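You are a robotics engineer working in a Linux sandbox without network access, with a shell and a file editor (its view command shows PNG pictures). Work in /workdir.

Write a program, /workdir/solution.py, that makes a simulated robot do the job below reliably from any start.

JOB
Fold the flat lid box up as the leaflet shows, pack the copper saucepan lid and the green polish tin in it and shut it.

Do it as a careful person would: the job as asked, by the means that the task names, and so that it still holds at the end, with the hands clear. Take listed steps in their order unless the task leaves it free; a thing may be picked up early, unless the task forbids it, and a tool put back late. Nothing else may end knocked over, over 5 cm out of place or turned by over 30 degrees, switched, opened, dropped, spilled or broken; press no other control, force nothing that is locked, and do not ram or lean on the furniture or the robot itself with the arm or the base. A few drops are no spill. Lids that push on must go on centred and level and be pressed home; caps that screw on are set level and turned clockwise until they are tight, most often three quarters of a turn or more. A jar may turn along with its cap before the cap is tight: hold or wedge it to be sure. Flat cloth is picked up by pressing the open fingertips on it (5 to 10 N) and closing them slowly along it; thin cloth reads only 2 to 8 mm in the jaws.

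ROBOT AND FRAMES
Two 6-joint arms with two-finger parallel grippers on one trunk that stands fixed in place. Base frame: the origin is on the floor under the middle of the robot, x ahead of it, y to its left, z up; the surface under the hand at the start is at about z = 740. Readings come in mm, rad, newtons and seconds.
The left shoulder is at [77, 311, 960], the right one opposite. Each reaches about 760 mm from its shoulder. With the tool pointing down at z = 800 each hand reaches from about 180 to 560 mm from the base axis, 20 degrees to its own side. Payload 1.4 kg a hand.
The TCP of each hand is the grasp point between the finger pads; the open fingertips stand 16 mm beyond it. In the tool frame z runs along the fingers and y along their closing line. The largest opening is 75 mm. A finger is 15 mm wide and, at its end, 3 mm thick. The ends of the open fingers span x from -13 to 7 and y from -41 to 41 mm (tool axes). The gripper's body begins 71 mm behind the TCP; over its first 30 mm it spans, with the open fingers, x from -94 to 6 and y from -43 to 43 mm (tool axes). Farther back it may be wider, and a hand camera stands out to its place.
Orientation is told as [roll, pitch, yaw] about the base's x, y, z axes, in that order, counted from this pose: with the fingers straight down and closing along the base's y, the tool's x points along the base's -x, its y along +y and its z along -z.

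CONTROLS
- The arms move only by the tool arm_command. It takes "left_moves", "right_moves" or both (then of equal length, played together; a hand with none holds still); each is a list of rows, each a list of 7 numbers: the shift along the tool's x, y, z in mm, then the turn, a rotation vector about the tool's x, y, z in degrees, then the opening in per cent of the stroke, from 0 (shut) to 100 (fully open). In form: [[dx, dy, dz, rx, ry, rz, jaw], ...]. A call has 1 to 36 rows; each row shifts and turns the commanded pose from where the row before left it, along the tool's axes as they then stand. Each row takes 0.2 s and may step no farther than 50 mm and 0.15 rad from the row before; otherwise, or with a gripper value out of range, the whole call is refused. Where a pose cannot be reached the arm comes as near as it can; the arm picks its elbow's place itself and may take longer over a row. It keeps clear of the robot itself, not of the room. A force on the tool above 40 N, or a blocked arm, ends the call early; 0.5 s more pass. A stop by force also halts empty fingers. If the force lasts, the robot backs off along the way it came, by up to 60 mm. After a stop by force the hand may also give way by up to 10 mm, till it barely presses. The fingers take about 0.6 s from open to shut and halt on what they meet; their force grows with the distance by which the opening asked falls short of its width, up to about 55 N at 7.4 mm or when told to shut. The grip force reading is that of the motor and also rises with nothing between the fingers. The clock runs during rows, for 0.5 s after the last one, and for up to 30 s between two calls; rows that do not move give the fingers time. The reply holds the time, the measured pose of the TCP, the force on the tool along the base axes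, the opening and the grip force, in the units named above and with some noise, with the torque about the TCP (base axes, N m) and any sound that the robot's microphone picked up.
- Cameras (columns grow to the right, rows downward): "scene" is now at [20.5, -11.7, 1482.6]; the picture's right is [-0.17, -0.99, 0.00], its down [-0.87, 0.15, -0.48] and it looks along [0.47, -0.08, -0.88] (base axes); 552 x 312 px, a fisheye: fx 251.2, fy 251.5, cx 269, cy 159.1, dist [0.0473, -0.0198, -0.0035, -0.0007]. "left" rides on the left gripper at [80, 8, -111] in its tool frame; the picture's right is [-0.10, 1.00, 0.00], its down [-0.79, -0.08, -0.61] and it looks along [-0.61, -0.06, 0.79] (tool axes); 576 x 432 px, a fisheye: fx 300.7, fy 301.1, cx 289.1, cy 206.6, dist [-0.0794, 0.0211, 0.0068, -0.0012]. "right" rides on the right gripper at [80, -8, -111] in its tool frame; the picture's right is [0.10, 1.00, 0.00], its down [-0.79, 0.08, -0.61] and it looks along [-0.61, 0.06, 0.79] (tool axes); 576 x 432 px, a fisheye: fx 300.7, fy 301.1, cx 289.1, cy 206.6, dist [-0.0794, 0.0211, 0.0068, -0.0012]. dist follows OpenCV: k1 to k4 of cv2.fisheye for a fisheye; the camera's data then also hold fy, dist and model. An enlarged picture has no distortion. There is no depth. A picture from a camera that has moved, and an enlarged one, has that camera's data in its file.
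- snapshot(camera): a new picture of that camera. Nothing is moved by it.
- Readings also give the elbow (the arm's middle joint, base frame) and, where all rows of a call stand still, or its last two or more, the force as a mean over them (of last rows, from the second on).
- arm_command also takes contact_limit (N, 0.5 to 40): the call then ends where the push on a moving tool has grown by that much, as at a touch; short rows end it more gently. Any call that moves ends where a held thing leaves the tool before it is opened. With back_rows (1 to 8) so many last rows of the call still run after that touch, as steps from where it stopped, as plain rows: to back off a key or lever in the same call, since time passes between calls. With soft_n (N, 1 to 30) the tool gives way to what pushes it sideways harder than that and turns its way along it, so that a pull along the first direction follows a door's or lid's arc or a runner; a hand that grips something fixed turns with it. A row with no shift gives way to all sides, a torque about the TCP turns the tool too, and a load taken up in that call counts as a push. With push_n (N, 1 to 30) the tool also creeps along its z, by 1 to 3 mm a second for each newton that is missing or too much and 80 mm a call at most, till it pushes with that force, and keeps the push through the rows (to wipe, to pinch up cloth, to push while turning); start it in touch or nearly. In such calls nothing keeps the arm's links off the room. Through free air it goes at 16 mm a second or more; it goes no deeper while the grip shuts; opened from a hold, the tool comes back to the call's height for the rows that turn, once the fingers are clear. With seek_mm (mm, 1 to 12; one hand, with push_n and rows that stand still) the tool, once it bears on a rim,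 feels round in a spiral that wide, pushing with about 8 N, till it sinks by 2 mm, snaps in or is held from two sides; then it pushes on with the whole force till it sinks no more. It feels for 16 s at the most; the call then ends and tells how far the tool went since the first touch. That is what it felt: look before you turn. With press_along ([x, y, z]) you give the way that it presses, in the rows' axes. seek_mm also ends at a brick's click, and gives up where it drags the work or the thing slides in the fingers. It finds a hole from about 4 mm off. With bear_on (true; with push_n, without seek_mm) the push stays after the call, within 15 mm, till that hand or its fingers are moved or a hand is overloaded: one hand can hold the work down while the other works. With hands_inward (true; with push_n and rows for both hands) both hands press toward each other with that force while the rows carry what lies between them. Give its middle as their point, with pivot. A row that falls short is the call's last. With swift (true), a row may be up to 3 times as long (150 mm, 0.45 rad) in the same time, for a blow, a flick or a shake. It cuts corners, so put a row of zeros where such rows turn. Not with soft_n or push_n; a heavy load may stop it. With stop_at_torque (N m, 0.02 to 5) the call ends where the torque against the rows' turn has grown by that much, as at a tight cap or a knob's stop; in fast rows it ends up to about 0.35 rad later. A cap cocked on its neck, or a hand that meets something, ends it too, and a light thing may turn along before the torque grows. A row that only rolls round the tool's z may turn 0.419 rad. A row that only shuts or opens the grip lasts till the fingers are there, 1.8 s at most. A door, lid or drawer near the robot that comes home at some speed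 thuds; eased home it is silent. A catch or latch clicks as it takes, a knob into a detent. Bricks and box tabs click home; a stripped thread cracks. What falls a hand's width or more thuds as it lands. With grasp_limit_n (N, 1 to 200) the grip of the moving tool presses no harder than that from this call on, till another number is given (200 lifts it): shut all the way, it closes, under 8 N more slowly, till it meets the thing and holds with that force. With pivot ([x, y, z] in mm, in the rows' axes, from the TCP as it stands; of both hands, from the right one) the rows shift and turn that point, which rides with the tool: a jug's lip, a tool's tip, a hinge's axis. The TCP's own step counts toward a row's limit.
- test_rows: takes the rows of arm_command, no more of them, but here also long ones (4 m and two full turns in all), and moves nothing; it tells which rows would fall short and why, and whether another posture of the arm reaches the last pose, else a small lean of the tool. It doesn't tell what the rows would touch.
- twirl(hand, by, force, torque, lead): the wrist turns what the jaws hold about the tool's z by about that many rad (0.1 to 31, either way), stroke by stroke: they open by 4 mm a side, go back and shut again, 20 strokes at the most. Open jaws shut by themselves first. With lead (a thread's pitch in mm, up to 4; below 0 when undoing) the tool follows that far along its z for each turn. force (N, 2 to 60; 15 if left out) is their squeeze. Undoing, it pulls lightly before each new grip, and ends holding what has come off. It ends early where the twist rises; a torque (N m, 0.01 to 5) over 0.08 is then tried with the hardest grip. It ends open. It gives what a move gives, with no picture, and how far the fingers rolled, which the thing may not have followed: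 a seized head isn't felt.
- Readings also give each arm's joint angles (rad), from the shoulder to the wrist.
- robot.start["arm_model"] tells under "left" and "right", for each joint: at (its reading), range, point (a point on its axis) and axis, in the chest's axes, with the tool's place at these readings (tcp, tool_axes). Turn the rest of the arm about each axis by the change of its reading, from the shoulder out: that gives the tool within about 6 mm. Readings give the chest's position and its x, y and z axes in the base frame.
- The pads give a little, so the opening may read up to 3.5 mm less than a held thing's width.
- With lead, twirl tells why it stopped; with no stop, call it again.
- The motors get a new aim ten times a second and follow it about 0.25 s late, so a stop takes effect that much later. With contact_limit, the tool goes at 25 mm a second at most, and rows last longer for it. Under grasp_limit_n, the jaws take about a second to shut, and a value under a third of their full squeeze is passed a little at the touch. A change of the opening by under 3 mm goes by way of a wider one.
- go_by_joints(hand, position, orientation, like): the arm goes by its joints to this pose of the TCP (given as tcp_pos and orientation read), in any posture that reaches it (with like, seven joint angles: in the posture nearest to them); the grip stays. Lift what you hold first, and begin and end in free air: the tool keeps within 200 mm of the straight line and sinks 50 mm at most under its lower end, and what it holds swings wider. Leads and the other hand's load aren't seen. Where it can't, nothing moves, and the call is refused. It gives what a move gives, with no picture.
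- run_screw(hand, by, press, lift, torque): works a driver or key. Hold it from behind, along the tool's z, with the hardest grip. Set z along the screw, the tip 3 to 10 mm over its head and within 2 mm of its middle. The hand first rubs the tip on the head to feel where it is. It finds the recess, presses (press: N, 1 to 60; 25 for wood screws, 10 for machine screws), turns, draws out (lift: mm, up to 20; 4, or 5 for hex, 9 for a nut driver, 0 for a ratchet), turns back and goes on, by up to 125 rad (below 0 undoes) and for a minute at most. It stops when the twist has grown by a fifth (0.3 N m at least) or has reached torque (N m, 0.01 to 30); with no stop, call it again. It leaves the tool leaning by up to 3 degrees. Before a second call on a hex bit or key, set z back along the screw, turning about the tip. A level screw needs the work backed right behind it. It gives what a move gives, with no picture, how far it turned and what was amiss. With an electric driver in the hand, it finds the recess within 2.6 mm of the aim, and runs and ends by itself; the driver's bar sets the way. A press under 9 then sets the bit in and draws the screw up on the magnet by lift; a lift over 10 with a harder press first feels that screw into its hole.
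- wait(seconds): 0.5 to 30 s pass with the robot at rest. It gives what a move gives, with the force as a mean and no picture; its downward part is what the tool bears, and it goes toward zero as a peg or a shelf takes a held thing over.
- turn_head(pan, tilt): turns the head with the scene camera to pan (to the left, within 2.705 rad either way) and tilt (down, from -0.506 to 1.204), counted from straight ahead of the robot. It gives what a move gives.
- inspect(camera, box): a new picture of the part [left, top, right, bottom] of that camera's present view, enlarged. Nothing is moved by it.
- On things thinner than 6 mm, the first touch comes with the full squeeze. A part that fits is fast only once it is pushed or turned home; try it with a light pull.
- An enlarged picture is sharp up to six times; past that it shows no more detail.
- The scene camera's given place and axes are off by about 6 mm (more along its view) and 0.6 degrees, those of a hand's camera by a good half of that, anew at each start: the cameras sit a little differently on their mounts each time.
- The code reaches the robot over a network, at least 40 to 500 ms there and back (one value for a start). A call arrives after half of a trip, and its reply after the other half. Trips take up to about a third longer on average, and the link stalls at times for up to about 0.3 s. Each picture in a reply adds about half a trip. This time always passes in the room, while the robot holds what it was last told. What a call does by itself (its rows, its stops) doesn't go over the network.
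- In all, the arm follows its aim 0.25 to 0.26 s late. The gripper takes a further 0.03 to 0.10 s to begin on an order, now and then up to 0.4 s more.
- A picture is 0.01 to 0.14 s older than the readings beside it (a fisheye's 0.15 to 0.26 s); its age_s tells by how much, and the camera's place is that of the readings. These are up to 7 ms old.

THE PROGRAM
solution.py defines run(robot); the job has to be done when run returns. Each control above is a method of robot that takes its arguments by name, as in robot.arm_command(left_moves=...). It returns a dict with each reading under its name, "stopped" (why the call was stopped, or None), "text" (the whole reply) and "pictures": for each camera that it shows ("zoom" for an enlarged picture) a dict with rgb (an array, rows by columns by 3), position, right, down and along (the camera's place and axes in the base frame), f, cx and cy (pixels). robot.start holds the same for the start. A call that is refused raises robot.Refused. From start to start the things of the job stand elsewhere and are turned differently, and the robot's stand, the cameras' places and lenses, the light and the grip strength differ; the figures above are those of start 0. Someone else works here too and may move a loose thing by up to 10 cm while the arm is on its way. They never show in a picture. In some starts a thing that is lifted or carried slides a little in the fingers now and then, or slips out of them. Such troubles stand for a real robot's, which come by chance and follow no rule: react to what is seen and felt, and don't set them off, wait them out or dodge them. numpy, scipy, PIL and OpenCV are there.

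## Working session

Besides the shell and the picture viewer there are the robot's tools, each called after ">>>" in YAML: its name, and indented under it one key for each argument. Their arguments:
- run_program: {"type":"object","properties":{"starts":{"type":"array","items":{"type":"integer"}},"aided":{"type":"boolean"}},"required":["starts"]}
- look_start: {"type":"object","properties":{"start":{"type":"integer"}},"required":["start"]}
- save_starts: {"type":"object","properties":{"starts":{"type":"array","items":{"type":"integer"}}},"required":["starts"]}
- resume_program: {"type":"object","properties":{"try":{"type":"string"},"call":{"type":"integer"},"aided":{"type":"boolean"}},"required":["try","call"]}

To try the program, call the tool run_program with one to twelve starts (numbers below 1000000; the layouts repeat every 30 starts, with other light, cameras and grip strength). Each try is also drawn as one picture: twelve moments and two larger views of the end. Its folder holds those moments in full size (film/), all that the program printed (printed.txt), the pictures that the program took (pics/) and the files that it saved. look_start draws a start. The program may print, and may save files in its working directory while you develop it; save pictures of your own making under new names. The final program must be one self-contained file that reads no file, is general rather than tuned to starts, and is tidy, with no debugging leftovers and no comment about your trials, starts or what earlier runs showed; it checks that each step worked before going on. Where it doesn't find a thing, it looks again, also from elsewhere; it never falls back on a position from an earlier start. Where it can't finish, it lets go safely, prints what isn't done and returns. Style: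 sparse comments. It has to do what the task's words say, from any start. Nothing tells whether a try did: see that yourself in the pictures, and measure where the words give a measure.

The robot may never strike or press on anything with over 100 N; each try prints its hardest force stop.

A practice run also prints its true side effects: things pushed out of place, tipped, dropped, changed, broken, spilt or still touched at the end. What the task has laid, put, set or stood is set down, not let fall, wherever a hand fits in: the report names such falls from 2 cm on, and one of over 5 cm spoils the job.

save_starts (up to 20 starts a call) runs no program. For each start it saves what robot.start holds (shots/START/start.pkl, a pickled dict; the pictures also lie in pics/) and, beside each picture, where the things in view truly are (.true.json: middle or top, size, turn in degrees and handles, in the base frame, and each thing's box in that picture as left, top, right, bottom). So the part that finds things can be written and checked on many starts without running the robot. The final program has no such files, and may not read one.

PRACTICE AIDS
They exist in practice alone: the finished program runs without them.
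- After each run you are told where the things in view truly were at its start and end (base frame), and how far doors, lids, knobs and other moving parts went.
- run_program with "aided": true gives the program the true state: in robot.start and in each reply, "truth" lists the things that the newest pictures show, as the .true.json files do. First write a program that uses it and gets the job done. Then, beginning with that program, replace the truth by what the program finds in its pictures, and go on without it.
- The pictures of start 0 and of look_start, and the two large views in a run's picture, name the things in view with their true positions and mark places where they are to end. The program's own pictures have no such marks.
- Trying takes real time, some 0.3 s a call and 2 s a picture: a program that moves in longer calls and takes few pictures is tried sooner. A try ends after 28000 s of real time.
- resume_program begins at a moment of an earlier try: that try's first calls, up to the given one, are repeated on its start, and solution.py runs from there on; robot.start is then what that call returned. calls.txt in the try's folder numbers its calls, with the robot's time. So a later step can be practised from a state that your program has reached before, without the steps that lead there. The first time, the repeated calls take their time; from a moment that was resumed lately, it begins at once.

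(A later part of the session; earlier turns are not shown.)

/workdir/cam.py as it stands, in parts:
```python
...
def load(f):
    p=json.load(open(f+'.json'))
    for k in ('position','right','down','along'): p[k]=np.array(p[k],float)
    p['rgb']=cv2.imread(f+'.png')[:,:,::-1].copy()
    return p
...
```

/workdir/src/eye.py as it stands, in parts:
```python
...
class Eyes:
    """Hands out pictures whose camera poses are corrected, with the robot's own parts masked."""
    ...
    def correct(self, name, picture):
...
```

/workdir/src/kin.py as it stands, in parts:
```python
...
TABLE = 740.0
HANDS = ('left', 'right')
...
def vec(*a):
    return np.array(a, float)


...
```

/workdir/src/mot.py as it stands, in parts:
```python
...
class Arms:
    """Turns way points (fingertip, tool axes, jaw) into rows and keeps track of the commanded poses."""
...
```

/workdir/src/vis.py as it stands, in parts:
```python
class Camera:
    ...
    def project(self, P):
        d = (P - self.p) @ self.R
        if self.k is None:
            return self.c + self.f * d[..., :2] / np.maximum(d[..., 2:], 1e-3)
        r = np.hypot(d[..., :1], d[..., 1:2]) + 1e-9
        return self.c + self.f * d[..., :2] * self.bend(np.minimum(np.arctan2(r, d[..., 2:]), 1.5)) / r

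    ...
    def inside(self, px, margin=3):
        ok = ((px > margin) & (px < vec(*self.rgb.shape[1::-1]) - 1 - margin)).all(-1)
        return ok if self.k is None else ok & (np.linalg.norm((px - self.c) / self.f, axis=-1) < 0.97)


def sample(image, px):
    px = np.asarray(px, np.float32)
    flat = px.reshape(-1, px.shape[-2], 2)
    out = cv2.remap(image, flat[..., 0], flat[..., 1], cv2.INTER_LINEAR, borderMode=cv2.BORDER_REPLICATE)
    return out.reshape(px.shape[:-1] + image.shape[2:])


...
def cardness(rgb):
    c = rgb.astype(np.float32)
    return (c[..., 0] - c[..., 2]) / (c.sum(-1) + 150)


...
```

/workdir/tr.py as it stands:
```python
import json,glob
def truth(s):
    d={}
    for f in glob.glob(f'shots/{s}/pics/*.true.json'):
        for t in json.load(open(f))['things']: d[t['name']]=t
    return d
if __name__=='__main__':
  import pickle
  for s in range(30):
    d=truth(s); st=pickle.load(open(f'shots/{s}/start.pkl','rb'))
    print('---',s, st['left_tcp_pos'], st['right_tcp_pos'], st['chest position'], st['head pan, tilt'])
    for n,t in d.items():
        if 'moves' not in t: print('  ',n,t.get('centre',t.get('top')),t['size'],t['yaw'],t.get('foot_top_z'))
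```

View /workdir/pics/a.png

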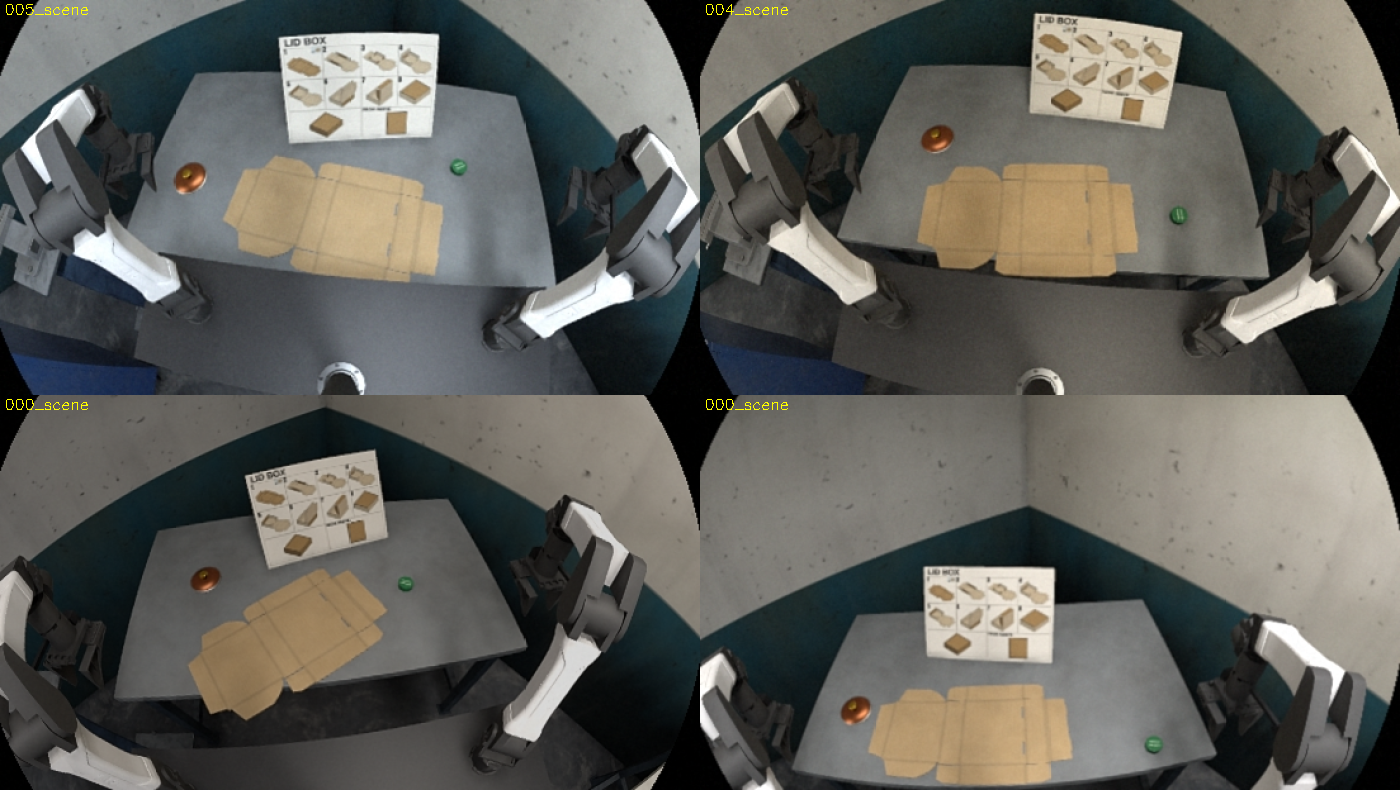

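```bash
cd /workdir && cat > off.py <<'EOF'
# offline helpers: exec(open('off.py').read())
import pickle,sys,glob
for f in ('kin','mot','vis','eye','ways'): exec(open(f'src/{f}.py').read())
np.set_printoptions(precision=1,suppress=True,linewidth=200)
from tr import truth
def fake(reply, err=None, mount=None):
    a=Arms.__new__(Arms); a.now=reply; a.error=err or {h:np.zeros(9) for h in HANDS}
    e=Eyes(None,a)
    if mount: e.mount=mount
    return e
def shot(s):
    st=pickle.load(open(f'shots/{s}/start.pkl','rb')); return fake(st).correct('scene',st['pictures']['scene'])
EOF
cat > f2.py <<'EOF'
exec(open('off.py').read())
GX, GY = np.meshgrid(np.arange(150, 1000, 4.), np.arange(-750, 800, 4.), indexing='ij')
for s in range(30):
    cam=shot(s); T=truth(s)
    px=cam.project(np.stack([GX,GY,0*GX+TABLE],-1)); seen=cam.inside(px)&(sample(cam.hidden,px)==0)
    rgb=sample(cam.rgb,px).astype(np.float32); blue=rgb[...,2]
    level=np.median(blue[seen&(GX>380)&(GX<750)&(abs(GY)<450)&(cardness(rgb)<0.08)])
    m=cv2.morphologyEx(np.uint8(seen&(blue>1.25*level)&(GX>450)&(GX<780)&(abs(GY)<450)),cv2.MORPH_CLOSE,np.ones((5,5)))
    n,lab,st,_=cv2.connectedComponentsWithStats(m); i=1+st[1:,4].argmax(); M=lab==i
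    cols=np.nonzero(M.any(0))[0]; foot=GX[M.argmax(0)[cols],0]; near=foot<foot.min()+25
    k=np.polyfit(GY[0,cols][near],foot[near],1)
    g=rgb.mean(2); step=np.where(seen[4:]&seen[:-4]&(abs(GY[4:])<500)&(cardness(rgb)[4:]<0.08)&(cardness(rgb)[:-4]<0.08),np.log(g[4:]+5)-np.log(g[:-4]+5),np.nan)[:70]
    prof=np.nanmedian(step,1); j=np.nanargmax(prof); j2=np.nonzero(prof>0.2)[0].max()
    def col(n,dz=0,r=0): 
        c=vec(*T[n]['centre'])+vec(r,0,dz); return sample(cam.rgb,cam.project(c[None]))[0]
    print(s,'level',level,'leaf',np.median(blue[M]),'foot',foot.min(),'y',GY[0,cols][near][[0,-1]],'slope',round(np.degrees(k[0])),'edge',GX[j+2,0],GX[j2,0],round(prof[j],2),'box',T['flat lid box']['centre'][0],col('copper saucepan lid',0,-30),col('green polish tin',9,14),np.median(rgb[seen&(GX>380)&(GX<750)&(abs(GY)<450)&(cardness(rgb)<0.08)],0),col('flat lid box'))
EOF
python3 f2.py 2>&1 | grep -v Warn | sed 's/\.0//g; s/  */ /g'
```

```text
 prof=np.nanmedian(step,1); j=np.nanargmax(prof); j2=np.nonzero(prof>0.2)[0].max()
0 level 103 leaf 165 foot 682 y [-86. 350.] slope -2 edge 278 282 1.2 box 452 [151 88 51] [31 29 27] [105. 107. 103.] [149 124 88]
1 level 130 leaf 207 foot 574 y [ 58. 222.] slope -8 edge 202 198 0.53 box 333 [121 69 39] [ 91 145 109] [122. 128. 130.] [195 172 134]
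2 level 104 leaf 164 foot 730 y [-266. -122.] slope -8 edge 286 286 0.94 box 457 [188 116 78] [105 149 108] [108. 107. 104.] [139 113 81]
3 level 125 leaf 185 foot 726 y [-98. 102.] slope 7 edge 322 326 1.36 box 491 [84 41 20] [ 67 114 78] [127. 128. 125.] [188 158 116]
4 level 110 leaf 186 foot 606 y [-50. 254.] slope 5 edge 210 214 1.29 box 435 [100 55 16] [120 125 119] [112. 115. 110.] [192 165 119]
5 level 129 leaf 214 foot 630 y [258. 394.] slope -1 edge 226 230 1.28 box 399 [92 50 29] [ 78 140 100] [120. 127. 129.] [171 150 111]
6 level 112 leaf 186 foot 530 y [190. 306.] slope -9 edge 190 186 0.5 box 364 [118 62 33] [131 179 129] [125. 120. 112.] [217 175 122]
7 level 117 leaf 184 foot 642 y [-42. 274.] slope 5 edge 230 234 1.38 box 410 [115 57 28] [129 178 124] [137. 128. 117.] [223 178 123]
8 level 117 leaf 182 foot 698 y [-90. 182.] slope -3 edge 278 282 1.15 box 476 [110 54 27] [136 180 136] [128. 121. 117.] [202 163 118]
9 level 93 leaf 150 foot 718 y [ -2. 126.] slope -10 edge 314 318 1.22 box 509 [68 33 10] [100 105 98] [96. 96. 93.] [159 132 95]
10 level 109 leaf 184 foot 594 y [-186. -58.] slope 11 edge 226 226 1.21 box 429 [125 71 40] [ 60 106 70] [113. 114. 109.] [167 142 100]
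11 level 115 leaf 190 foot 698 y [-106. 306.] slope 0 edge 278 282 1.13 box 431 [51 51 51] [ 82 134 92] [117. 119. 115.] [188 161 116]
12 level 127 leaf 200 foot 690 y [-98. 318.] slope -2 edge 286 290 1.29 box 491 [186 112 73] [ 96 151 105] [136. 134. 127.] [211 178 129]
13 level 111 leaf 174 foot 598 y [-46. 78.] slope 2 edge 190 186 0.52 box 326 [196 104 60] [ 88 124 83] [134. 120. 111.] [219 167 116]
14 level 121 leaf 197 foot 598 y [238. 382.] slope -8 edge 186 182 0.33 box 363 [104 54 27] [ 64 122 83] [117. 119. 121.] [164 139 105]
15 level 128 leaf 208 foot 702 y [-46. 58.] slope -13 edge 314 322 12 box 471 [125 65 32] [106 125 102] [140. 134. 128.] [232 187 135]
16 level 122 leaf 215 foot 698 y [-354. 82.] slope 0 edge 226 230 1.21 box 449 [119 63 34] [106 154 108] [130. 128. 122.] [229 190 136]
17 level 116 leaf 198 foot 606 y [ 34. 210.] slope -8 edge 230 234 1.27 box 412 [117 63 32] [108 162 119] [115. 118. 116.] [166 140 102]
18 level 109 leaf 173 foot 686 y [326. 446.] slope -11 edge 322 330 14 box 479 [83 42 20] [57 56 53] [113. 113. 109.] [168 140 100]
19 level 108 leaf 178 foot 682 y [ 62. 182.] slope -11 edge 278 286 1.35 box 504 [127 55 26] [108 145 97] [130. 116. 108.] [181 134 92]
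20 level 143 leaf 216 foot 722 y [ 66. 218.] slope -8 edge 330 338 1.13 box 486 [127 69 38] [150 205 156] [151. 149. 143.] [234 196 143]
21 level 123 leaf 194 foot 602 y [ 74. 314.] slope -5 edge 222 226 1.49 box 379 [111 55 25] [ 67 107 81] [121. 121. 123.] [203 170 129]
22 level 99 leaf 160 foot 702 y [-146. 118.] slope 0 edge 226 230 1.22 box 360 [123 79 56] [ 90 134 91] [110. 108. 99.] [189 157 108]
23 level 104 leaf 160 foot 662 y [ 78. 314.] slope 6 edge 222 222 1.2 box 483 [119 66 37] [103 112 101] [109. 107. 104.] [152 124 88]
24 level 108 leaf 181 foot 710 y [-150. 118.] slope -4 edge 330 330 1.41 box 505 [173 106 72] [129 178 133] [115. 113. 108.] [147 117 81]
25 level 116 leaf 194 foot 686 y [-198. 226.] slope -2 edge 238 242 1.18 box 478 [196 116 77] [110 151 104] [134. 125. 116.] [216 169 118]
26 level 115 leaf 185 foot 710 y [-210. -2.] slope 6 edge 282 286 1.23 box 456 [143 80 45] [113 163 117] [122. 121. 115.] [201 166 119]
27 level 105 leaf 174 foot 710 y [-202. 50.] slope -5 edge 270 274 1.2 box 475 [108 57 31] [102 122 102] [112. 109. 105.] [165 133 95]
28 level 107 leaf 183 foot 706 y [-198. 122.] slope -1 edge 230 230 1.19 box 505 [143 82 46] [ 91 123 101] [105. 109. 107.] [140 120 86]
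29 level 107 leaf 180 foot 662 y [ -2. 106.] slope -14 edge 278 282 1.1 box 417 [161 95 61] [111 160 119] [110. 109. 107.] [166 137 100]
```

```bash
cd /workdir && for r in 033 034 041 042; do echo "## $r"; sed -n '/^def go(job/,/^STATE/p' runs/${r}_start21/solution.py | grep -v '^STATE'; done; cut -c1-150 runs/033_start21/out.txt; cut -c1-170 runs/041_start21/out.txt
```

```text
## 033
def go(job, a, robot):
    for s in (1, -1):
        job.true_place()
        job.fold_side(s, 'right')
    mark(job, 'sides')
    for t, h in ((-1, 'right'), (1, 'left')):
        job.true_place()
        job.fold_ears(t, h)
    job.park(*HANDS)
    job.eyes.look('scene'); job.eyes.zoom(flat_outline(*job.place)[0])
    mark(job, 'ears')
## 034
def go(job, a, robot):
    for t, h in ((-1, 'right'), (1, 'left')):
        job.true_place()
        job.fold_ears(t, h)
    job.park(*HANDS)
    job.eyes.look('scene'); job.eyes.zoom(flat_outline(*job.place)[0])
    mark(job, 'ears')
## 041
def go(job, a, robot):
    job.true_place()
    S = tool(0)
    job.go(right=[(vec(0, -83, 90), S, 50), (vec(0, -83, 18), S, 50)])
    job.bear(grasp_limit_n=15, settle=6, right=[(vec(0, -83, 18), S, 0)])
    for n in (10, 18, 25):
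        job.bear(speed=30, settle=3, right=[(vec(0, -83, 17), S, 0, -n * Z)])
        if 'click' in a.now['text']: break
    else:
        for r in (5, 10, 15):
            job.bear(speed=30, settle=3, right=[(vec(0, -83 - r * 0.35, 17 - r / 4), tool(0, r, 90), 0, -20 * Z)])
    job.bear(settle=3, grasp_limit_n=200, right=[(vec(0, -83, 22), S, 0), (vec(0, -83, 22), S, 50), (vec(0, -83, 90), S, 50)])
    say(a.now.keys())
## 042
def go(job, a, robot):
    job.true_place()
    job.park('left')
    job.go(right=[(vec(-60, -83, 95), tool(0, 20, 180), 50)])
    job.carry(vec(410, -15, 10))
    job.true_lid(); job.true_place()
    job.crease_back_ears()
    mark(job, 'carried')
    job.raise_lid()
    mark(job, 'raised')
    job.fold_wing(1)
    mark(job, 'wing')
    job.squeeze_wing(1)
    job.shift(vec(410, -15, -6))
    job.fold_wing(-1)
    mark(job, 'wing2')
    job.squeeze_wing(-1)
34  r at [126.3 -45.9 -0.5] o74.6 g0 err [-3 -1 12] F [-7 -3 17]  | 379,-1,0 y-12 t0 
37  r at [122.1 -47.4 -1.1] o66.6 g11 err [0 -1 15] F [-0 1 20]  | 382,-2,0 y-11 t0 
38  r at [116.1 -45.7 8 ] o65.3 g13 err [17 4 17] F [2 1 22]  | 382,-2,0 y-11 t0 S+=20
39  r at [116.2 -45.7 8.1] o65.3 g13 err [17 4 17] F [4 2 22]  | 382,-2,0 y-11 t0 S+=20
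40  r at [126.8 -47.2 -1.3] o74.9 g0 err [2 -0 15] F [-3 -2 19]  | 382,-2,0 y-11 t0 S+=5
41  r at [121.2 -45.6 -1 ] o65.0 g14 err [0 0 15] F [-4 -3 19]  | 383,-3,0 y-11 t0 S+=5
42  r at [116.1 -44.8 10.4] o62.2 g8 err [20 5 18] F [1 -1 22]  | 383,-3,0 y-11 t0 S+=30
43  r at [116.2 -44.8 10.5] o62.2 g8 err [20 5 18] F [1 -1 21]  | 383,-3,0 y-11 t0 S+=30
44  r at [126.8 -45.1 -0.5] o74.8 g0 err [3 1 15] F [4 3 20]  | 383,-3,0 y-11 t0 S+=11
45  r at [122.9 -44.5 81.1] o75.0 g0 err [2 2 0] F [-8 -7 0]  | 383,-3,0 y-11 t0 S+=11
46  r at [128.8 -53.2 83.2] o75.0 g0 err [1 2 -0] F [7 5 -0]  | 383,-3,0 y-11 t0 S+=11
47  l at [-20.1 67.3 4.5] o0.0 g42 err [8 -8 11] F [-1 1 22] gap43 | 383,-3,0 y-11 t0 S+=11
48  r at [117.3 -52.9 3.8] o75.0 g0 err [19 3 2] F [5 1 4] gap39 | 383,-3,0 y-11 t0 S+=11
49  r at [93.3 -51.7 47.2] o22.6 g2 err [17 2 0] F [9 4 -0] gap30 | 380,-3,0 y-12 t0 S+=83
50  r at [61.8 -51 30.6] o22.6 g2 err [18 6 1] F [7 3 3] gap22 | 380,-3,0 y-12 t0 S+=134
51 trim r at [61.6 -51.6 30.4] o22.6 g2 err [17 7 1] F [6 5 2] gap24 | 380,-3,0 y-12 t0 S+=134
52 trim r at [61.7 -51.9 30.3] o22.6 g1 err [16 9 1] F [5 5 2] gap25 | 380,-3,0 y-12 t0 S+=135
53 trim r at [62.5 -52.7 30.7] o22.6 g1 err [17 9 1] F [6 6 1] gap27 | 380,-3,0 y-12 t0 S+=135
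54  r at [121.3 -53 101.5] o22.3 g0 err [1 -1 -2] F [-2 -1 -2] gap40 | 380,-3,0 y-12 t0 S+=77
57  r at [-127.4 -44.8 1.6] o74.6 g0 err [12 3 8] F [-0 0 20]  | 380,-3,0 y-12 t0 S+=77
58  r at [-124.2 -45.6 1.4] o70.3 g9 err [12 2 8] F [-3 -0 18]  | 380,-3,0 y-12 t0 S+=77
59  r at [-120.7 -46.1 11.5] o68.5 g8 err [-5 -2 8] F [-4 -2 15]  | 380,-3,0 y-12 t0 S-=22 S+=77
60  r at [-120 -46.4 8.5] o33.8 g0 err [-4 -2 5] F [-1 -0 10]  | 380,-3,1 y-12 t0 S-=6 S+=77
61  r at [-141.1 -47.7 2.6] o74.5 g0 err [2 -0 9] F [-3 3 24]  | 384,-4,1 y-12 t0 S-=6 S+=77
62  r at [-130.6 -47.3 2 ] o54.4 g9 err [9 -0 9] F [-3 -1 22]  | 383,-4,1 y-12 t0 S-=6 S+=77
63  r at [-127.6 -47.6 11 ] o52.6 g8 err [-7 -4 9] F [-5 -2 17]  | 383,-4,0 y-12 t0 S-=25 S+=77
64  r at [-127.5 -47.6 11 ] o52.6 g8 err [-7 -4 9] F [-3 -0 16]  | 383,-4,0 y-12 t0 S-=26 S+=77
65  r at [-141.6 -47.9 2.4] o74.3 g0 err [2 -1 9] F [-3 1 24]  | 384,-4,1 y-12 t0 S-=8 S+=77
66  r at [-132.5 -40.7 79.9] o74.6 g0 err [-1 1 -1] F [-1 2 -2]  | 385,-5,1 y-11 t0 S-=8 S+=77
67  r at [-128.2 -55.1 83.6] o74.6 g0 err [-0 -0 0] F [2 5 -0]  | 385,-5,1 y-11 t0 S-=8 S+=77
68  l at [19.9 66.8 4.1] o0.0 g42 err [8 -9 13] F [1 -1 20] gap50 | 385,-5,0 y-11 t0 S-=8 S+=77
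69  r at [-117.8 -56.9 5.3] o75.0 g2 err [-16 -4 -1] F [-5 0 0] gap36 | 385,-5,0 y-11 t0 S-=9 S+=77
70  r at [-101 -55.7 50.5] o22.1 g2 err [-16 -9 -0] F [-6 -4 3] gap37 | 392,-9,0 y-8 t0 S-=79 S+=77
71  r at [-68.6 -53.9 33.4] o22.1 g1 err [-11 -3 -1] F [-6 -5 4] gap21 | 393,-9,0 y-8 t0 S-=129 S+=77
72 trim r at [-67.4 -52.5 31.6] o22.0 g1 err [-9 -7 0] F [-4 -6 4] gap18 | 393,-9,0 y-8 t0 S-=134 S+=77
73 trim r at [-68.6 -51.3 31 ] o22.0 g1 err [-8 -9 1] F [-3 -6 5] gap17 | 393,-9,0 y-8 t0 S-=134 S+=77
74 trim r at [-69.3 -49.7 30.6] o22.0 g0 err [-8 -10 1] F [-4 -6 4] gap17 | 393,-9,0 y-8 t0 S-=134 S+=77
75  r at [-128.2 -44 101.2] o21.8 g0 err [-0 2 -2] F [1 -1 -2] gap44 | 393,-9,0 y-8 t0 S-=77 S+=77
== MARK sides call 77 time 138.2 | 393,-9,0 y-8 t0 S-=77 S+=77
79  r at [142.8 -121.2 93.5] o0.0 g42 err [2 -1 -1] F [-8 -3 0]  | 393,-9,0 y-8 t0 S-=77 S+=77
80  l at [-0.5 46.1 4.3] o0.0 g42 err [10 -11 13] F [1 -0 21]  | 393,-9,0 y-8 t0 S-=77 S+=77
81  r at [77.2 -57.7 25.6] o0.0 g43 err [1 -2 -0] F [-7 -4 1]  | 393,-8,0 y-8 t0 S-=77 S+=63 FE+=144
82 trim r at [75.6 -54.3 24.3] o0.0 g42 err [1 -1 -0] F [3 -1 1]  | 393,-8,0 y-8 t0 S-=77 S+=62 FE+=147
83 trim r at [74.5 -54.5 23.8] o0.0 g42 err [0 -1 -0] F [3 2 0]  | 393,-8,0 y-8 t0 S-=77 S+=62 FE+=145
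84  r at [ 73.7 -112.9 91.3] o0.0 g43 err [0 -2 -3] F [2 0 -2]  | 393,-8,0 y-8 t0 S-=77 S+=62 FE+=84
   ! 85 stops so far: 1, the hardest at 40 N | stopped in row 18 (right hand): the force on the tool passed its limit at 40 N (the readings are from a
<run_path>.Stopped: stopped in row 18 (right hand): the force on the tool passed its limit at 40 N (the readings are from after the stop); the command
 [232, 795, 750, 681, 302]
85 crash l at [-0.3 43 7.4] o0.0 g42 err [11 -13 16] F [-1 1 3] r at [-115 -117.8 39.4] o0.1 g1 err [0 0 0] F [0 -0 0]  | 394,-8,1 y-8 t0 S-=100 S+=62
== MARK end call 85 time 160.6 | 394,-8,1 y-8 t0 S-=100 S+=62 FE-=8 FE+=84
real time 79.22466540336609 calls 85
152  r at [-2.3 -82.2 17.7] o49.6 g0 err [-2 1 -0] F [0 -0 2]  | 403,5,1 y-4 t0 S-=88 S+=88 FE-=90 FE+=90 BE-=70 BE+=74 FW=90 WT=70 IW=109
153  r at [-2.6 -84.7 15.9] o8.9 g19 err [-3 0 -2] F [-0 1 -0]  | 403,7,1 BE+=73 IW=110
154  r at [-1.9 -86.1 14.4] o8.9 g19 err [-3 2 5] F [-1 -0 8]  | 403,7,0
155  r at [-2.4 -86.5 13.1] o8.9 g19 err [-5 4 9] F [2 2 16]  | WT=72 IW=108
156  r at [-2.2 -87.2 11.8] o8.9 g19 err [-5 6 13] F [-1 1 21]  | WT=75 IW=105
157  r at [-3.8 -85 11.7] o9.5 g22 err [-7 3 11] F [-2 -4 18]  | S-=89 S+=89 WT=77 IW=103
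158  r at [-3.5 -85.2 11.2] o12.6 g18 err [-8 -0 13] F [-0 -3 18]  | WT=78 IW=102
   ! 159 heard: click, click | heard: click, click
159  r at [-4 -86.7 10.5] o16.6 g17 err [-10 -5 15] F [4 1 20]  | WT=79 IW=101
160  r at [-1.9 -92.1 86.4] o50.0 g0 err [-2 -1 -4] F [0 -0 -3]  | 404,13,1 WT=78
dict_keys(['stopped', 'text', 'time', 'left_tcp_pos', 'left_orientation', 'left_ft_force', 'left_mean force', 'left_moment', 'left_opening', 'left_gripper_force', 'left_j
== MARK end call 160 time 283.1 | 404,13,1 y-4 t0 S-=89 S+=89 FE-=90 FE+=90 BE-=70 BE+=73 FW=90 WT=78 IW=101
real time 23.991657972335815 calls 160
```

```bash
cd /workdir && cut -c1-190 runs/036_start21/out.txt; cut -c1-170 runs/037_start21/out.txt | head -16;  sed -n '/^def go(job/,/^STATE/p' runs/040_start21/solution.py | grep -v '^STATE'; cut -c1-170 runs/040_start21/out.txt
```

```text
115  l at [-109.5 30.1 26.2] o49.9 g0 err [0 0 2] F [-0 0 3] r at [ 20.3 -195.1 44.7] o75.0 g0 err [0 -1 1] F [-1 0 3]  | 393,-9,0 y-8 t0 S-=74 S+=72 FE-=72 FE+=77 BE-=71 BE+=74
116  l at [-103.2 30.1 25.8] o2.2 g55 err [-0 -0 2] F [-4 1 3]  | 395,-8,1 y-7 S-=90
117  l at [-102 29.1 52.7] o2.2 g55 err [0 1 -1] F [0 -0 -4] r at [ 19.1 -197 35.7] o75.0 g0 err [-0 -0 1] F [-3 1 2]  | 394,-7,16 y-8 t6 S-=84
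118 trim r at [ 19.4 -196.7 32.9] o75.0 g0 err [-0 -0 1] F [-2 0 2]  |
119  r at [ 17.3 -171.7 34 ] o75.0 g0 err [1 -3 -1] F [3 -2 -3]  | 394,-5,15 y-7
120  l at [-104.9 30.9 23.7] o2.2 g55 err [ 7 -12 10] F [-4 4 18]  | 396,-6,0 t0 S-=90 FW=5 WT=2 IW=2
121  r at [ 8.4 -119.8 50.6] o75.0 g0 err [ 4 -21 -20] F [-3 -11 -4]  | 402,1,0 y-4 S-=88 FE-=74 FW=16 WT=23 IW=10
122  r at [ 7.8 -64.3 69.8] o75.0 g0 err [ 2 -12 -3] F [0 -3 4]  | 405,3,0 S-=89 FE-=89 FE+=85 FW=78 WT=10
123 trim r at [ 5.4 -63.5 65.2] o75.0 g0 err [2 -9 -4] F [2 -2 2]  |
124 trim r at [ 5 -65.5 64.7] o75.0 g0 err [2 -8 -4] F [5 -0 -1]  | FE+=84 FW=76
125  r at [ -0.8 -156.7 128.8] o75.0 g0 err [0 -0 1] F [1 0 -3]  | FE-=86 FE+=77 FW=39
== MARK front call 126 time 229.6 | 405,3,0 y-4 t0 S-=89 S+=72 FE-=86 FE+=77 BE-=71 BE+=74 FW=39 WT=10
127  r at [ 22.1 -196 68.6] o0.0 g41 err [2 -1 4] F [0 0 2]  |
128  r at [21.3 -84.7 98.2] o0.0 g41 err [1 -3 0] F [3 -1 1]  | 405,2,0 S+=71 FE-=89 FE+=88 FW=86 WT=14 IW=3
129  r at [21.2 -49.1 74.8] o0.0 g41 err [1 0 6] F [-4 -4 5]  | S+=75 FE-=90 FE+=109 FW=90 WT=54 IW=13
130 trim r at [20.8 -48.2 72.8] o0.0 g41 err [2 1 7] F [1 -1 6]  | S+=76 FE+=110 WT=57
132  r at [21.3 -81 74 ] o75.0 g0 err [1 5 5] F [-6 -4 3]  | S-=90 S+=79 FE+=106 WT=60 IW=11
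133  r at [21.4 -83.5 45.5] o75.0 g0 err [1 13 6] F [-1 1 8]  | S-=89 S+=91 FE-=89 FE+=100 FW=87 WT=89 IW=19
134 trim r at [21.2 -83.9 43.4] o75.0 g0 err [3 15 8] F [1 3 12]  | S+=92 FE+=99 WT=87 IW=24
136  l at [-108.6 30.1 94.4] o49.9 g0 err [1 -1 0] F [-0 0 -3]  | S+=91 FE+=98 IW=26
== MARK straddle call 137 time 246.7 | 405,2,0 y-4 t0 S-=89 S+=91 FE-=89 FE+=96 BE-=71 BE+=74 FW=87 WT=88 IW=26
138  r at [20.5 -71.2 37.3] o55.0 g0 err [0 3 7] F [0 -1 8]  | 404,-6,0 FE+=95 IW=33
139  r at [20.5 -72.2 29.4] o35.5 g2 err [0 2 5] F [-4 -3 6]  | S-=90 S+=90 FE-=90 FE+=90 FW=89 WT=97 IW=39
   ! 140 stopped in row 1 (right hand): the held thing left the tool; the commanded pose is now the measured one
<run_path>.Stopped: stopped in row 1 (right hand): the held thing left the tool; the commanded pose is now the measured one
 [236, 811, 799, 693, 306]
140 crash l at [-162.5 461.5 189.6] o74.9 g0 err [3 -0 -0] F [-0 -0 0] r at [20.9 -77.4 28.5] o23.8 g2 err [0 0 0] F [4 2 2]  | 403,-2,0 BE-=70 WT=95 IW=59
== MARK end call 140 time 250.6 | 403,-2,0 y-4 t0 S-=90 S+=90 FE-=90 FE+=90 BE-=70 BE+=74 FW=89 WT=95 IW=59
real time 44.38425016403198 calls 140
139  r at [19.3 -61.2 34.3] o57.6 g25 err [-0 -6 4] F [3 -2 5]  | 405,-3,0 y-4 t0 S-=89 S+=89 FE-=89 FE+=89 BE-=71 BE+=74 FW=87 WT=87 IW=26
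   ! 140 stopped in row 2 (right hand): the held thing left the tool; the commanded pose is now the measured one
140 stop r at [21.4 -73.5 25.6] o35.0 g1 err [0 0 0] F [-4 -3 0]  | 403,4,1 S-=87 S+=87 BE-=70 FW=88 WT=65 IW=80
141  r at [20.9 -82.1 22.1] o18.1 g2 err [-0 2 0] F [5 3 1]  | 404,8,0 S-=88 S+=88 FE-=90 FE+=90 FW=89 WT=74 IW=93
   ! 142 stopped in row 1 (right hand): the held thing left the tool; the commanded pose is now the measured one
142 stop r at [21.1 -82.7 21.5] o15.7 g3 err [0 0 0] F [-0 0 -0]  | 404,7,1 WT=71 IW=99
143  r at [20.8 -85.7 22.4] o8.4 g55 err [-0 1 0] F [7 4 1]  | 404,6,1 FW=90 WT=70 IW=110
144  r at [21.3 -86 22.2] o8.4 g55 err [-1 1 0] F [5 5 0]  | 403,6,1 WT=71
146  r at [21.8 -86.6 21.8] o49.7 g0 err [-0 -1 -0] F [3 3 -2]  | 403,5,1 WT=70 IW=109
147  r at [23.3 -86.3 108.5] o75.0 g0 err [1 -0 -2] F [-2 -1 -2]  |
== MARK rolled call 150 time 261.6 | 403,5,1 y-4 t0 FE-=90 BE-=70 FW=90 WT=70 IW=109
== MARK end call 150 time 261.6 | 403,5,1 y-4 t0 FE-=90 BE-=70 FW=90 WT=70 IW=109
real time 20.236695528030396 calls 150
def go(job, a, robot):
    job.true_place()
    def peek():
        say([robot.truth['flat lid box ' + k]['now'] for k in ('front wall', 'wall top', 'inner wall')])
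    S = tool(0, 20, 180)
    job.go(right=[(vec(-60, -83, 90), S, 50), (vec(-60, -83, 12), S, 50)])
    job.bear(grasp_limit_n=9, settle=8, right=[(vec(-60, -83, 12), S, 0)]); peek()
    axes = tool(-90, 35, 90)
    job.go(left=[(vec(50, -81, w), axes, 0) for w in (110, 75, 65, 60)] + [(vec(50, -81, 58), axes, 0, -n * Z) for n in (4,)]); peek()
    for n in (10, 16, 22):
        job.go(speed=30, settle=3, left=[(vec(50, -81, 58), axes, 0, -n * Z)]); peek()
    job.bear(grasp_limit_n=25, settle=8, right=[(vec(-60, -83, 12), S, 0)]); peek()
    job.bear(grasp_limit_n=200, settle=8, right=[(vec(-60, -83, 12), S, 0)]); peek()
    job.bear(settle=8, right=[(vec(-60, -83, 12), S, 50)]); peek()
    job.go(left=[(vec(50, -81, w), axes, 0) for w in (62, 100)])
    peek()
152  r at [-62.1 -82.7 11 ] o49.6 g0 err [-2 0 -1] F [-0 -0 2]  | 403,5,1 y-4 t0 S-=88 S+=88 FE-=90 FE+=90 BE-=70 BE+=74 FW=90 WT=70 IW=109
153  r at [-62.1 -83.1 10.4] o10.3 g6 err [-2 1 -2] F [-2 -2 2]  | 403,6,0 WT=69
[89.9, 69.4, 109.2]
154  l at [50.7 -81.3 60.5] o0.0 g42 err [4 -4 9] F [-7 5 5] gap6 | 403,7,1 BE+=73 WT=70 IW=110
[90.0, 69.8, 110.2]
155  l at [49.3 -82.4 58.8] o0.0 g42 err [ 7 -13 17] F [-5 3 12] gap3 |
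[90.0, 70.3, 109.8]
156  l at [48.4 -82.2 57 ] o0.0 g42 err [11 -22 25] F [-3 2 19] gap-1 | WT=71 IW=109
[89.9, 70.8, 109.3]
157  l at [46 -80.4 53.5] o0.0 g42 err [14 -29 30] F [-4 3 25] gap-3 | t1 WT=73 IW=108
[89.9, 72.6, 107.6]
158  r at [-61.5 -83.4 10 ] o8.8 g24 err [-2 1 -2] F [1 -0 0] gap-3 | 403,6,1 S-=89 S+=89 WT=75 IW=106
[89.9, 74.8, 105.5]
159  r at [-61.5 -83.5 9.9] o8.9 g24 err [-2 0 -2] F [-0 0 0] gap-3 | WT=76 IW=104
[89.8, 76.0, 104.3]
   ! 160 heard: click, click | heard: click, click
160  r at [-62 -83.6 10.5] o49.9 g0 err [-2 0 -2] F [-1 -1 1] gap-3 | WT=87 IW=92
[89.5, 87.2, 92.0]
161  l at [48.9 -83 99.3] o0.0 g42 err [-0 -1 -1] F [-3 3 -2] gap-20 | 404,6,1 t0
[89.5, 87.4, 91.8]
== MARK end call 161 time 290.9 | 404,6,1 y-4 t0 S-=89 S+=89 FE-=90 FE+=90 BE-=70 BE+=73 FW=90 WT=87 IW=92
real time 39.160873889923096 calls 161
```

```bash
cd /workdir && for r in 038 039; do sed -n '/^def go(job/,/^STATE/p' runs/${r}_start21/solution.py | grep -v '^STATE' | head -14; cut -c1-150 runs/${r}_start21/out.txt | head -9; done; cut -c1-170 runs/034_start21/out.txt | head -17
```

```text
def go(job, a, robot):
    job.true_place()
    job.press_front()
    job.true_place()
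    job.carry(vec(400, -15, 8))
    job.true_lid(); job.true_place()
    mark(job, 'carried')
    job.raise_lid()
    mark(job, 'raised')
    job.fold_wing(1)
    mark(job, 'wing')
    job.squeeze_wing(1)
152  r at [-2.1 -83.1 59.8] o0.0 g40 err [2 -0 7] F [1 1 13]  | 403,5,1 y-4 t0 S-=88 S+=88 FE-=90 FE+=90 BE-=70 BE+=74 FW=90 WT=70 IW=109
153  r at [-2.7 -83.1 58.2] o0.0 g40 err [6 2 11] F [-2 -2 20]  |
154  r at [-1.3 -81.5 98.5] o0.0 g40 err [-1 -0 -2] F [1 0 -2]  |
155  r at [-0.4 -83.3 24.8] o50.0 g0 err [-0 -0 1] F [-5 -3 2]  |
156  r at [-1.8 -85 23.9] o8.4 g55 err [0 -1 -0] F [-4 -3 2]  | 405,6,2 BE+=73 IW=110
157  r at [-1.2 -84.4 24.9] o8.4 g55 err [-0 -1 -2] F [1 0 -2]  | 404,5,2
158  r at [-1.3 -84.8 25.5] o8.4 g55 err [0 -1 1] F [-1 -0 1]  | 403,-14,3 y7 t1
== MARK carried call 159 time 276.9 | 403,-14,3 y7 t1 S-=88 S+=88 FE-=90 FE+=90 BE-=70 BE+=73 FW=90 WT=70 IW=110
160  l at [12.6 369.1 125.4] o74.9 g0 err [2 -1 0] F [-2 -1 2]  | y8
def go(job, a, robot):
    job.true_place()
    def peek():
        cam = job.eyes.look('left')
        px = cam.project(np.array([job.at(u, -80, w, DOWN)[0] for u in (10, 105) for w in (-5, 65)]))
        robot.inspect(camera='left', box=[int(b) for b in np.r_[px.min(0), px.max(0)]])
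        say([robot.truth['flat lid box ' + k]['now'] for k in ('front wall', 'wall top', 'inner wall')])
    job.go(left=[(vec(40, 60, 110), tool(-90, 25, 90), 75), (vec(30, 110, 45), tool(-90, 30, 90), 75)])
    peek()
    axes = tool(90, 0, -90)
    job.go(right=[(vec(0, -76, w), axes, 0) for w in (110, 75, 65, 60)] + [(vec(0, -76, 58), axes, 0, -n * Z) for n in (4, 8)])
    for n in (14, 20, 25, 29):
        job.go(speed=30, settle=3, right=[(vec(0, -76, 58), axes, 0, -n * Z)])
    peek()
152  l at [33.3 109.7 48.7] o74.9 g0 err [3 -0 4] F [0 -1 2]  | 403,5,1 y-4 t0 S-=88 S+=88 FE+=90 BE-=70 BE+=74 FW=90 WT=70 IW=109
[89.8, 69.6, 108.9]
155  r at [-1.2 -75.8 59.3] o0.0 g40 err [2 -2 8] F [3 4 13] gap45 |
156  r at [-1.3 -76 58.2] o0.0 g40 err [4 -4 11] F [2 3 18] gap43 |
157  r at [-1.9 -76.5 57 ] o0.0 g40 err [6 -6 15] F [-1 1 25] gap41 | IW=108
158  r at [-3.4 -78 55.4] o0.0 g40 err [7 -8 17] F [1 4 28] gap39 |
159  r at [-4 -78.3 53.4] o0.0 g40 err [8 -9 18] F [-1 2 29] gap38 |
[89.7, 70.1, 108.1]
162  r at [-0.1 -78.3 96.9] o0.0 g40 err [-0 -2 -3] F [-4 -2 -2] gap56 |
80  r at [ 90.8 -128.2 93.3] o74.6 g0 err [-0 -1 0] F [-6 -1 0]  | 393,-9,0 y-8 t0 S-=77 S+=77
81  l at [-2.3 50.8 4.6] o0.0 g42 err [ 8 -13 15] F [-1 2 21]  | 393,-9,0 y-8 t0 S-=77 S+=77
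82  r at [ 53.2 -125.6 22.2] o74.8 g1 err [4 -1 -1] F [2 -0 -1]  | 393,-9,0 y-8 t0 S-=77 S+=83 FE+=18
83  r at [21 -80.2 17 ] o74.6 g0 err [-1 -2 -2] F [4 1 -2]  | 393,-9,0 y-8 t0 S-=77 S+=77 FE+=105
84  r at [29.8 -61.1 15.3] o74.6 g0 err [-1 -3 -0] F [-3 -4 4]  | 393,-9,0 y-8 t0 S-=77 S+=72 FE+=130
85 trim r at [31.4 -55.7 13.5] o74.6 g0 err [-2 -2 2] F [-4 -8 12] gap57 | 393,-9,0 y-8 t0 S-=77 S+=72 FE+=136
86 trim r at [31.6 -55.6 12.7] o74.5 g0 err [-2 -2 3] F [-5 -10 18] gap57 | 393,-9,0 y-8 t0 S-=77 S+=72 FE+=136
87  r at [ 31.2 -112.8 93.6] o74.6 g0 err [-0 -2 1] F [-1 -0 -3]  | 393,-9,0 y-8 t0 S-=77 S+=72 FE+=77
88  r at [-54.6 -123.9 21.4] o74.8 g0 err [-5 0 -2] F [-3 -1 4]  | 393,-9,0 y-8 t0 S-=84 S+=72 FE-=24 FE+=77
89  r at [-21.2 -79.4 18.1] o74.6 g0 err [1 -0 0] F [-3 -2 1]  | 393,-9,0 y-8 t0 S-=76 S+=72 FE-=102 FE+=77
90  r at [-27.6 -61.3 14.8] o74.6 g0 err [3 -2 1] F [-4 -5 4]  | 393,-9,0 y-8 t0 S-=74 S+=72 FE-=123 FE+=77
91 trim r at [-28.8 -56.1 13.5] o74.6 g0 err [6 -2 3] F [1 -6 10] gap58 | 393,-9,0 y-8 t0 S-=74 S+=72 FE-=128 FE+=77
92 trim r at [-29.3 -57.2 12.6] o74.3 g0 err [9 -2 5] F [2 -7 16] gap58 | 393,-8,0 y-8 t0 S-=74 S+=72 FE-=128 FE+=77
93  r at [-31.4 -111 91.3] o74.6 g0 err [-0 -0 -2] F [-0 -1 -4]  | 393,-9,0 y-8 t0 S-=74 S+=72 FE-=72 FE+=77
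96  l at [91.3 127.3 94.3] o74.9 g0 err [0 1 1] F [-10 -1 -0]  | 393,-9,0 y-8 t0 S-=74 S+=72 FE+=77
97  r at [-1.1 -50.6 3.7] o0.0 g39 err [9 17 13] F [-0 -2 23]  | 393,-9,0 y-8 t0 S-=74 S+=72 FE-=72 FE+=77
98  l at [54.6 125.1 23.1] o75.0 g1 err [5 2 0] F [7 1 -1]  | 393,-8,0 y-8 t0 S-=74 S+=84 FE-=72 FE+=77 BE+=16
```

```bash
cd /workdir && cat > f2.py <<'EOF'
exec(open('off.py').read())
for d in sorted(glob.glob('runs/0[3-5]*')):
    try: L=pickle.load(open(d+'/log.pkl','rb'))
    except: continue
    L=[l for l in L if l[0]=='arm_command']
    for i,(n,kw,r) in enumerate(L):
        if r['stopped'] and i:
            hs=[h for h in HANDS if h+'_moves' in kw]; p=L[i-1][2]
            print(d[5:8],hs,len(kw[hs[0]+'_moves']),r['stopped'][:400 if 'force' in r['stopped'] and d[5:8]=='033' else 62],*[f"{h[0]} F{vec(*p[h+'_ft_force'])}->{vec(*r[h+'_ft_force'])} d{vec(*r[h+'_tcp_pos'])-p[h+'_tcp_pos']}" for h in HANDS if h not in r['stopped'][:32]])
print(r['text'][-600:])
EOF
python3 f2.py; cut -c1-170 runs/045_start21/out.txt | head -50; sed -n '/^def go(job/,/^STATE/p' runs/045_start21/solution.py | grep -v '^STATE'
```

```text
033 ['right'] 20 stopped in row 18 (right hand): the force on the tool passed its limit at 40 N (the readings are from after the stop); the commanded pose is now the measured one l F[-2.1  0.6 20.5]->[-0.5  1.1  3.2] d[ 0.9 -1.9  3. ]
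036 ['right'] 1 stopped in row 1 (right hand): the held thing left the tool; t l F[-2.7 -1.1 -2.1]->[-0.3 -0.3  0. ] d[0.2 0.  0. ]
037 ['right'] 2 stopped in row 2 (right hand): the held thing left the tool; t l F[-1.8 -2.4 -1. ]->[-0.9 -0.4  0.5] d[0.2 0.  0. ]
037 ['right'] 1 stopped in row 1 (right hand): the held thing left the tool; t l F[-0.2  0.9 -0.6]->[-0.2 -0.4  0.7] d[0. 0. 0.]
048 ['right'] 18 stopped in row 2 (right hand): the force on the tool passed it l F[ 3.2 -1.7 -1.4]->[ 0.3 -0.1 -1.2] d[-0.3  0.6 -0.4]
049 ['left', 'right'] 13 stopped in row 13 (left hand): the force on the tool passed it r F[ 1.   0.2 -2.9]->[ 2.4  0.8 -4.6] d[ -9.6 -50.2 -47.5]
41]
left_elbow: [100.9, 332.0, 1222.1]
right_tcp_pos: [274.5, -474.0, 945.5]
right_orientation: [-0.021, -0.051, -0.365]
right_ft_force: [-3.4, 3.5, -2.5]
right_moment: [-0.07, -0.01, -0.03]
right_opening: 74.6
right_gripper_force: 0.0
right_joint angles: [-0.635, 0.134, 0.0, 1.812, 1.141, 1.578, -0.271]
right_elbow: [105.1, -333.0, 1222.1]
left joints allow a turn about the tool's z of: [1.92, -2.443]
right joints allow a turn about the tool's z of: [2.443, -1.745]
chest position: [0.0, -0.0, 960.1]
chest axes: [[1.0, 0.0, 0.0], [0.0, 1.0, 0.0], [0.0, 0.0, 1.0]]
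head pan, tilt: [0.101, 1.101]
180  l at [ 3.8 397.3 48.8] o74.4 g0 err [4 -4 6] F [-2 -5 6]  | 410,-16,0 y10 t0 S-=89 S+=89 FE-=90 FE+=90 BE-=90 BE+=97 FW=90 WT=87 IW=94
181  r at [ 2.2 -87.2 26.3] o8.6 g55 err [-0 -4 -2] F [6 0 -2]  | 409,-24,27 t17 BW=-3
| 409,-24,27 y10 t17 S-=89 S+=89 FE-=90 FE+=90 BE-=90 BE+=97 FW=90 WT=87 IW=94 BW=-3 [356.0, 288.0, 852.0]
183  l at [ 3 329.5 42.3] o74.6 g0 err [1 -2 1] F [2 2 -0]  | BW=34
184  l at [ 3 284 114.9] o74.6 g0 err [2 1 -1] F [3 4 -3] r at [ 1.8 -85.5 23.7] o8.6 g55 err [-0 3 9] F [-4 -1 14]  | 408,-13,2 t1 BW=30 LID=14 FL=3
185  l at [ 1.9 83 146.9] o74.6 g0 err [1 -0 3] F [-4 2 0]  | 408,-13,1 BW=51 LID=62
| 408,-13,1 y10 t1 S-=89 S+=89 FE-=90 FE+=90 FW=90 WT=87 IW=94 BW=51 LID=62
187  l at [2.8 99.5 38.1] o74.6 g0 err [1 -3 4] F [1 4 -0]  | 408,-14,0 t0 BE-=90 BE+=97 BW=44 LID=106 FL=-3
| 408,-14,0 y10 t0 S+=89 FE-=90 FE+=90 BE-=90 BE+=97 FW=90 WT=87 IW=94 BW=44 LID=106 FL=-3
189  l at [ 3.4 248.9 181.1] o74.6 g0 err [2 -2 1] F [1 1 -3]  | S-=89 BW=21 LID=57
190  r at [ 1.9 -84.4 26.7] o8.6 g55 err [0 1 -0] F [3 2 -1]  | 408,-14,1
191  r at [ 0.5 -85.1 23.4] o8.6 g55 err [0 -0 11] F [7 1 16]  | 419,-53,0 y27 BW=22
== MARK stood call 192 time 351.5 | 419,-53,0 y27 t0 S-=89 S+=89 FE-=90 FE+=90 BE-=90 BE+=97 FW=90 WT=87 IW=94 BW=22 LID=57
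| 419,-53,0 y27 t0 S-=89 S+=89 FE-=90 FE+=90 BE-=90 BE+=97 FW=90 WT=87 IW=94 BW=22 LID=57
194  l at [136.4 181.9 246.6] o74.6 g0 err [1 -2 4] F [-6 4 -4]  | BW=21
195  l at [130.7 162.5 150.3] o74.6 g0 err [0 -1 5] F [-2 2 2]  | BW=22 LID=57
196  l at [131.4 162.9 149.3] o2.0 g55 err [1 -1 4] F [-1 1 0]  | LID=56
197  l at [123.6 140 153.3] o2.0 g55 err [1 -3 4] F [-7 7 -1]  | BW=20 LID=58 W+=37
198  l at [103.4 128.8 153.5] o2.0 g55 err [0 -3 2] F [7 -7 2]  | BW=16 LID=62 W+=78
199  l at [79.8 132.7 152.2] o2.0 g55 err [-1 -3 1] F [4 -6 1]  | LID=63 W+=118
200  l at [70.9 141.4 150.3] o2.0 g56 err [-1 -1 1] F [2 -5 1]  | BW=15 LID=62 W+=138
201  l at [67.5 146.7 148.1] o2.0 g55 err [-1 -1 -0] F [2 -5 3]  | BW=14 LID=64 W+=148 FL=-9
202  l at [64 151.4 147.4] o2.0 g55 err [-2 -1 0] F [1 -2 -0]  | LID=63 W+=157 FL=-19
| 419,-53,0 y27 t0 S-=89 S+=89 FE-=90 BE-=90 BE+=97 FW=90 WT=87 IW=94 BW=14 LID=63 W+=157 FL=-19
205  l at [98.2 144.6 253.1] o19.9 g0 err [-0 -2 3] F [-6 6 -3]  | BE-=90 BW=18 LID=57 W+=90 FL=-7
== MARK wing call 205 time 373.5 | 419,-53,0 y27 t0 S-=89 S+=89 FE-=90 BE-=90 BE+=97 FW=90 WT=87 IW=94 BW=18 LID=57 W+=90 FL=-7
| 419,-53,0 y27 t0 S-=89 S+=89 FE-=90 BE-=90 BE+=97 FW=90 WT=87 IW=94 BW=18 LID=57 W+=90 FL=-7
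207  l at [-136.1 198.4 236.5] o74.9 g0 err [-1 -1 0] F [-1 -4 3]  | 419,-54,0
208  l at [-127.3 171.4 141 ] o74.9 g0 err [2 -1 1] F [-1 1 2]  |
209  l at [-127.9 172 140.3] o2.0 g56 err [2 -1 0] F [0 0 0]  |
210  l at [-119.9 152.4 145.9] o2.0 g55 err [1 0 0] F [-4 -4 0]  | 418,-54,0 LID=56 W-=38
211  l at [-102.2 141.9 149.2] o2.0 g55 err [-1 1 1] F [-2 7 -2]  | BW=20 LID=55 W-=78
212  l at [-81 145.4 149 ] o2.0 g55 err [-2 1 2] F [-0 -2 -0]  | 418,-54,1 LID=54 W-=119
213  l at [-72.6 152.2 146.4] o2.0 g55 err [-2 0 1] F [1 -5 -1]  | 418,-54,0 BW=19 LID=55 W-=139
214  l at [-69.7 156.7 145.4] o2.2 g54 err [-2 0 1] F [1 -5 -0]  | 418,-54,1 BW=20 LID=54 W-=148 FL=-13
215  l at [-68.7 163.3 143.4] o2.3 g55 err [-3 1 1] F [-3 -3 0]  | 419,-54,0 BW=19 LID=53 W-=153 FL=-18
| 419,-54,0 y27 t0 S-=89 S+=89 FE-=90 BE-=90 FW=90 WT=87 IW=94 BW=19 LID=53 W-=153 W+=90 FL=-18
218  l at [-97.1 159.9 247.7] o20.0 g0 err [0 -2 1] F [-0 -1 -4]  | 418,-54,0 BW=20 LID=54 W-=88 FL=-4
== MARK end call 219 time 396.5 | 418,-54,0 y27 t0 S-=89 S+=89 FE-=90 BE-=90 BE+=97 FW=90 WT=87 IW=94 BW=20 LID=54 W-=88 FL=-4
real time 97.57643175125122 calls 219
def go(job, a, robot):
    job.true_place()
    job.raise_lid()
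    job.shift(vec(420, -55, 27))
    mark(job, 'stood')
    job.fold_wing(1)
    mark(job, 'wing')
    job.fold_wing(-1)
    job.true_lid()
```

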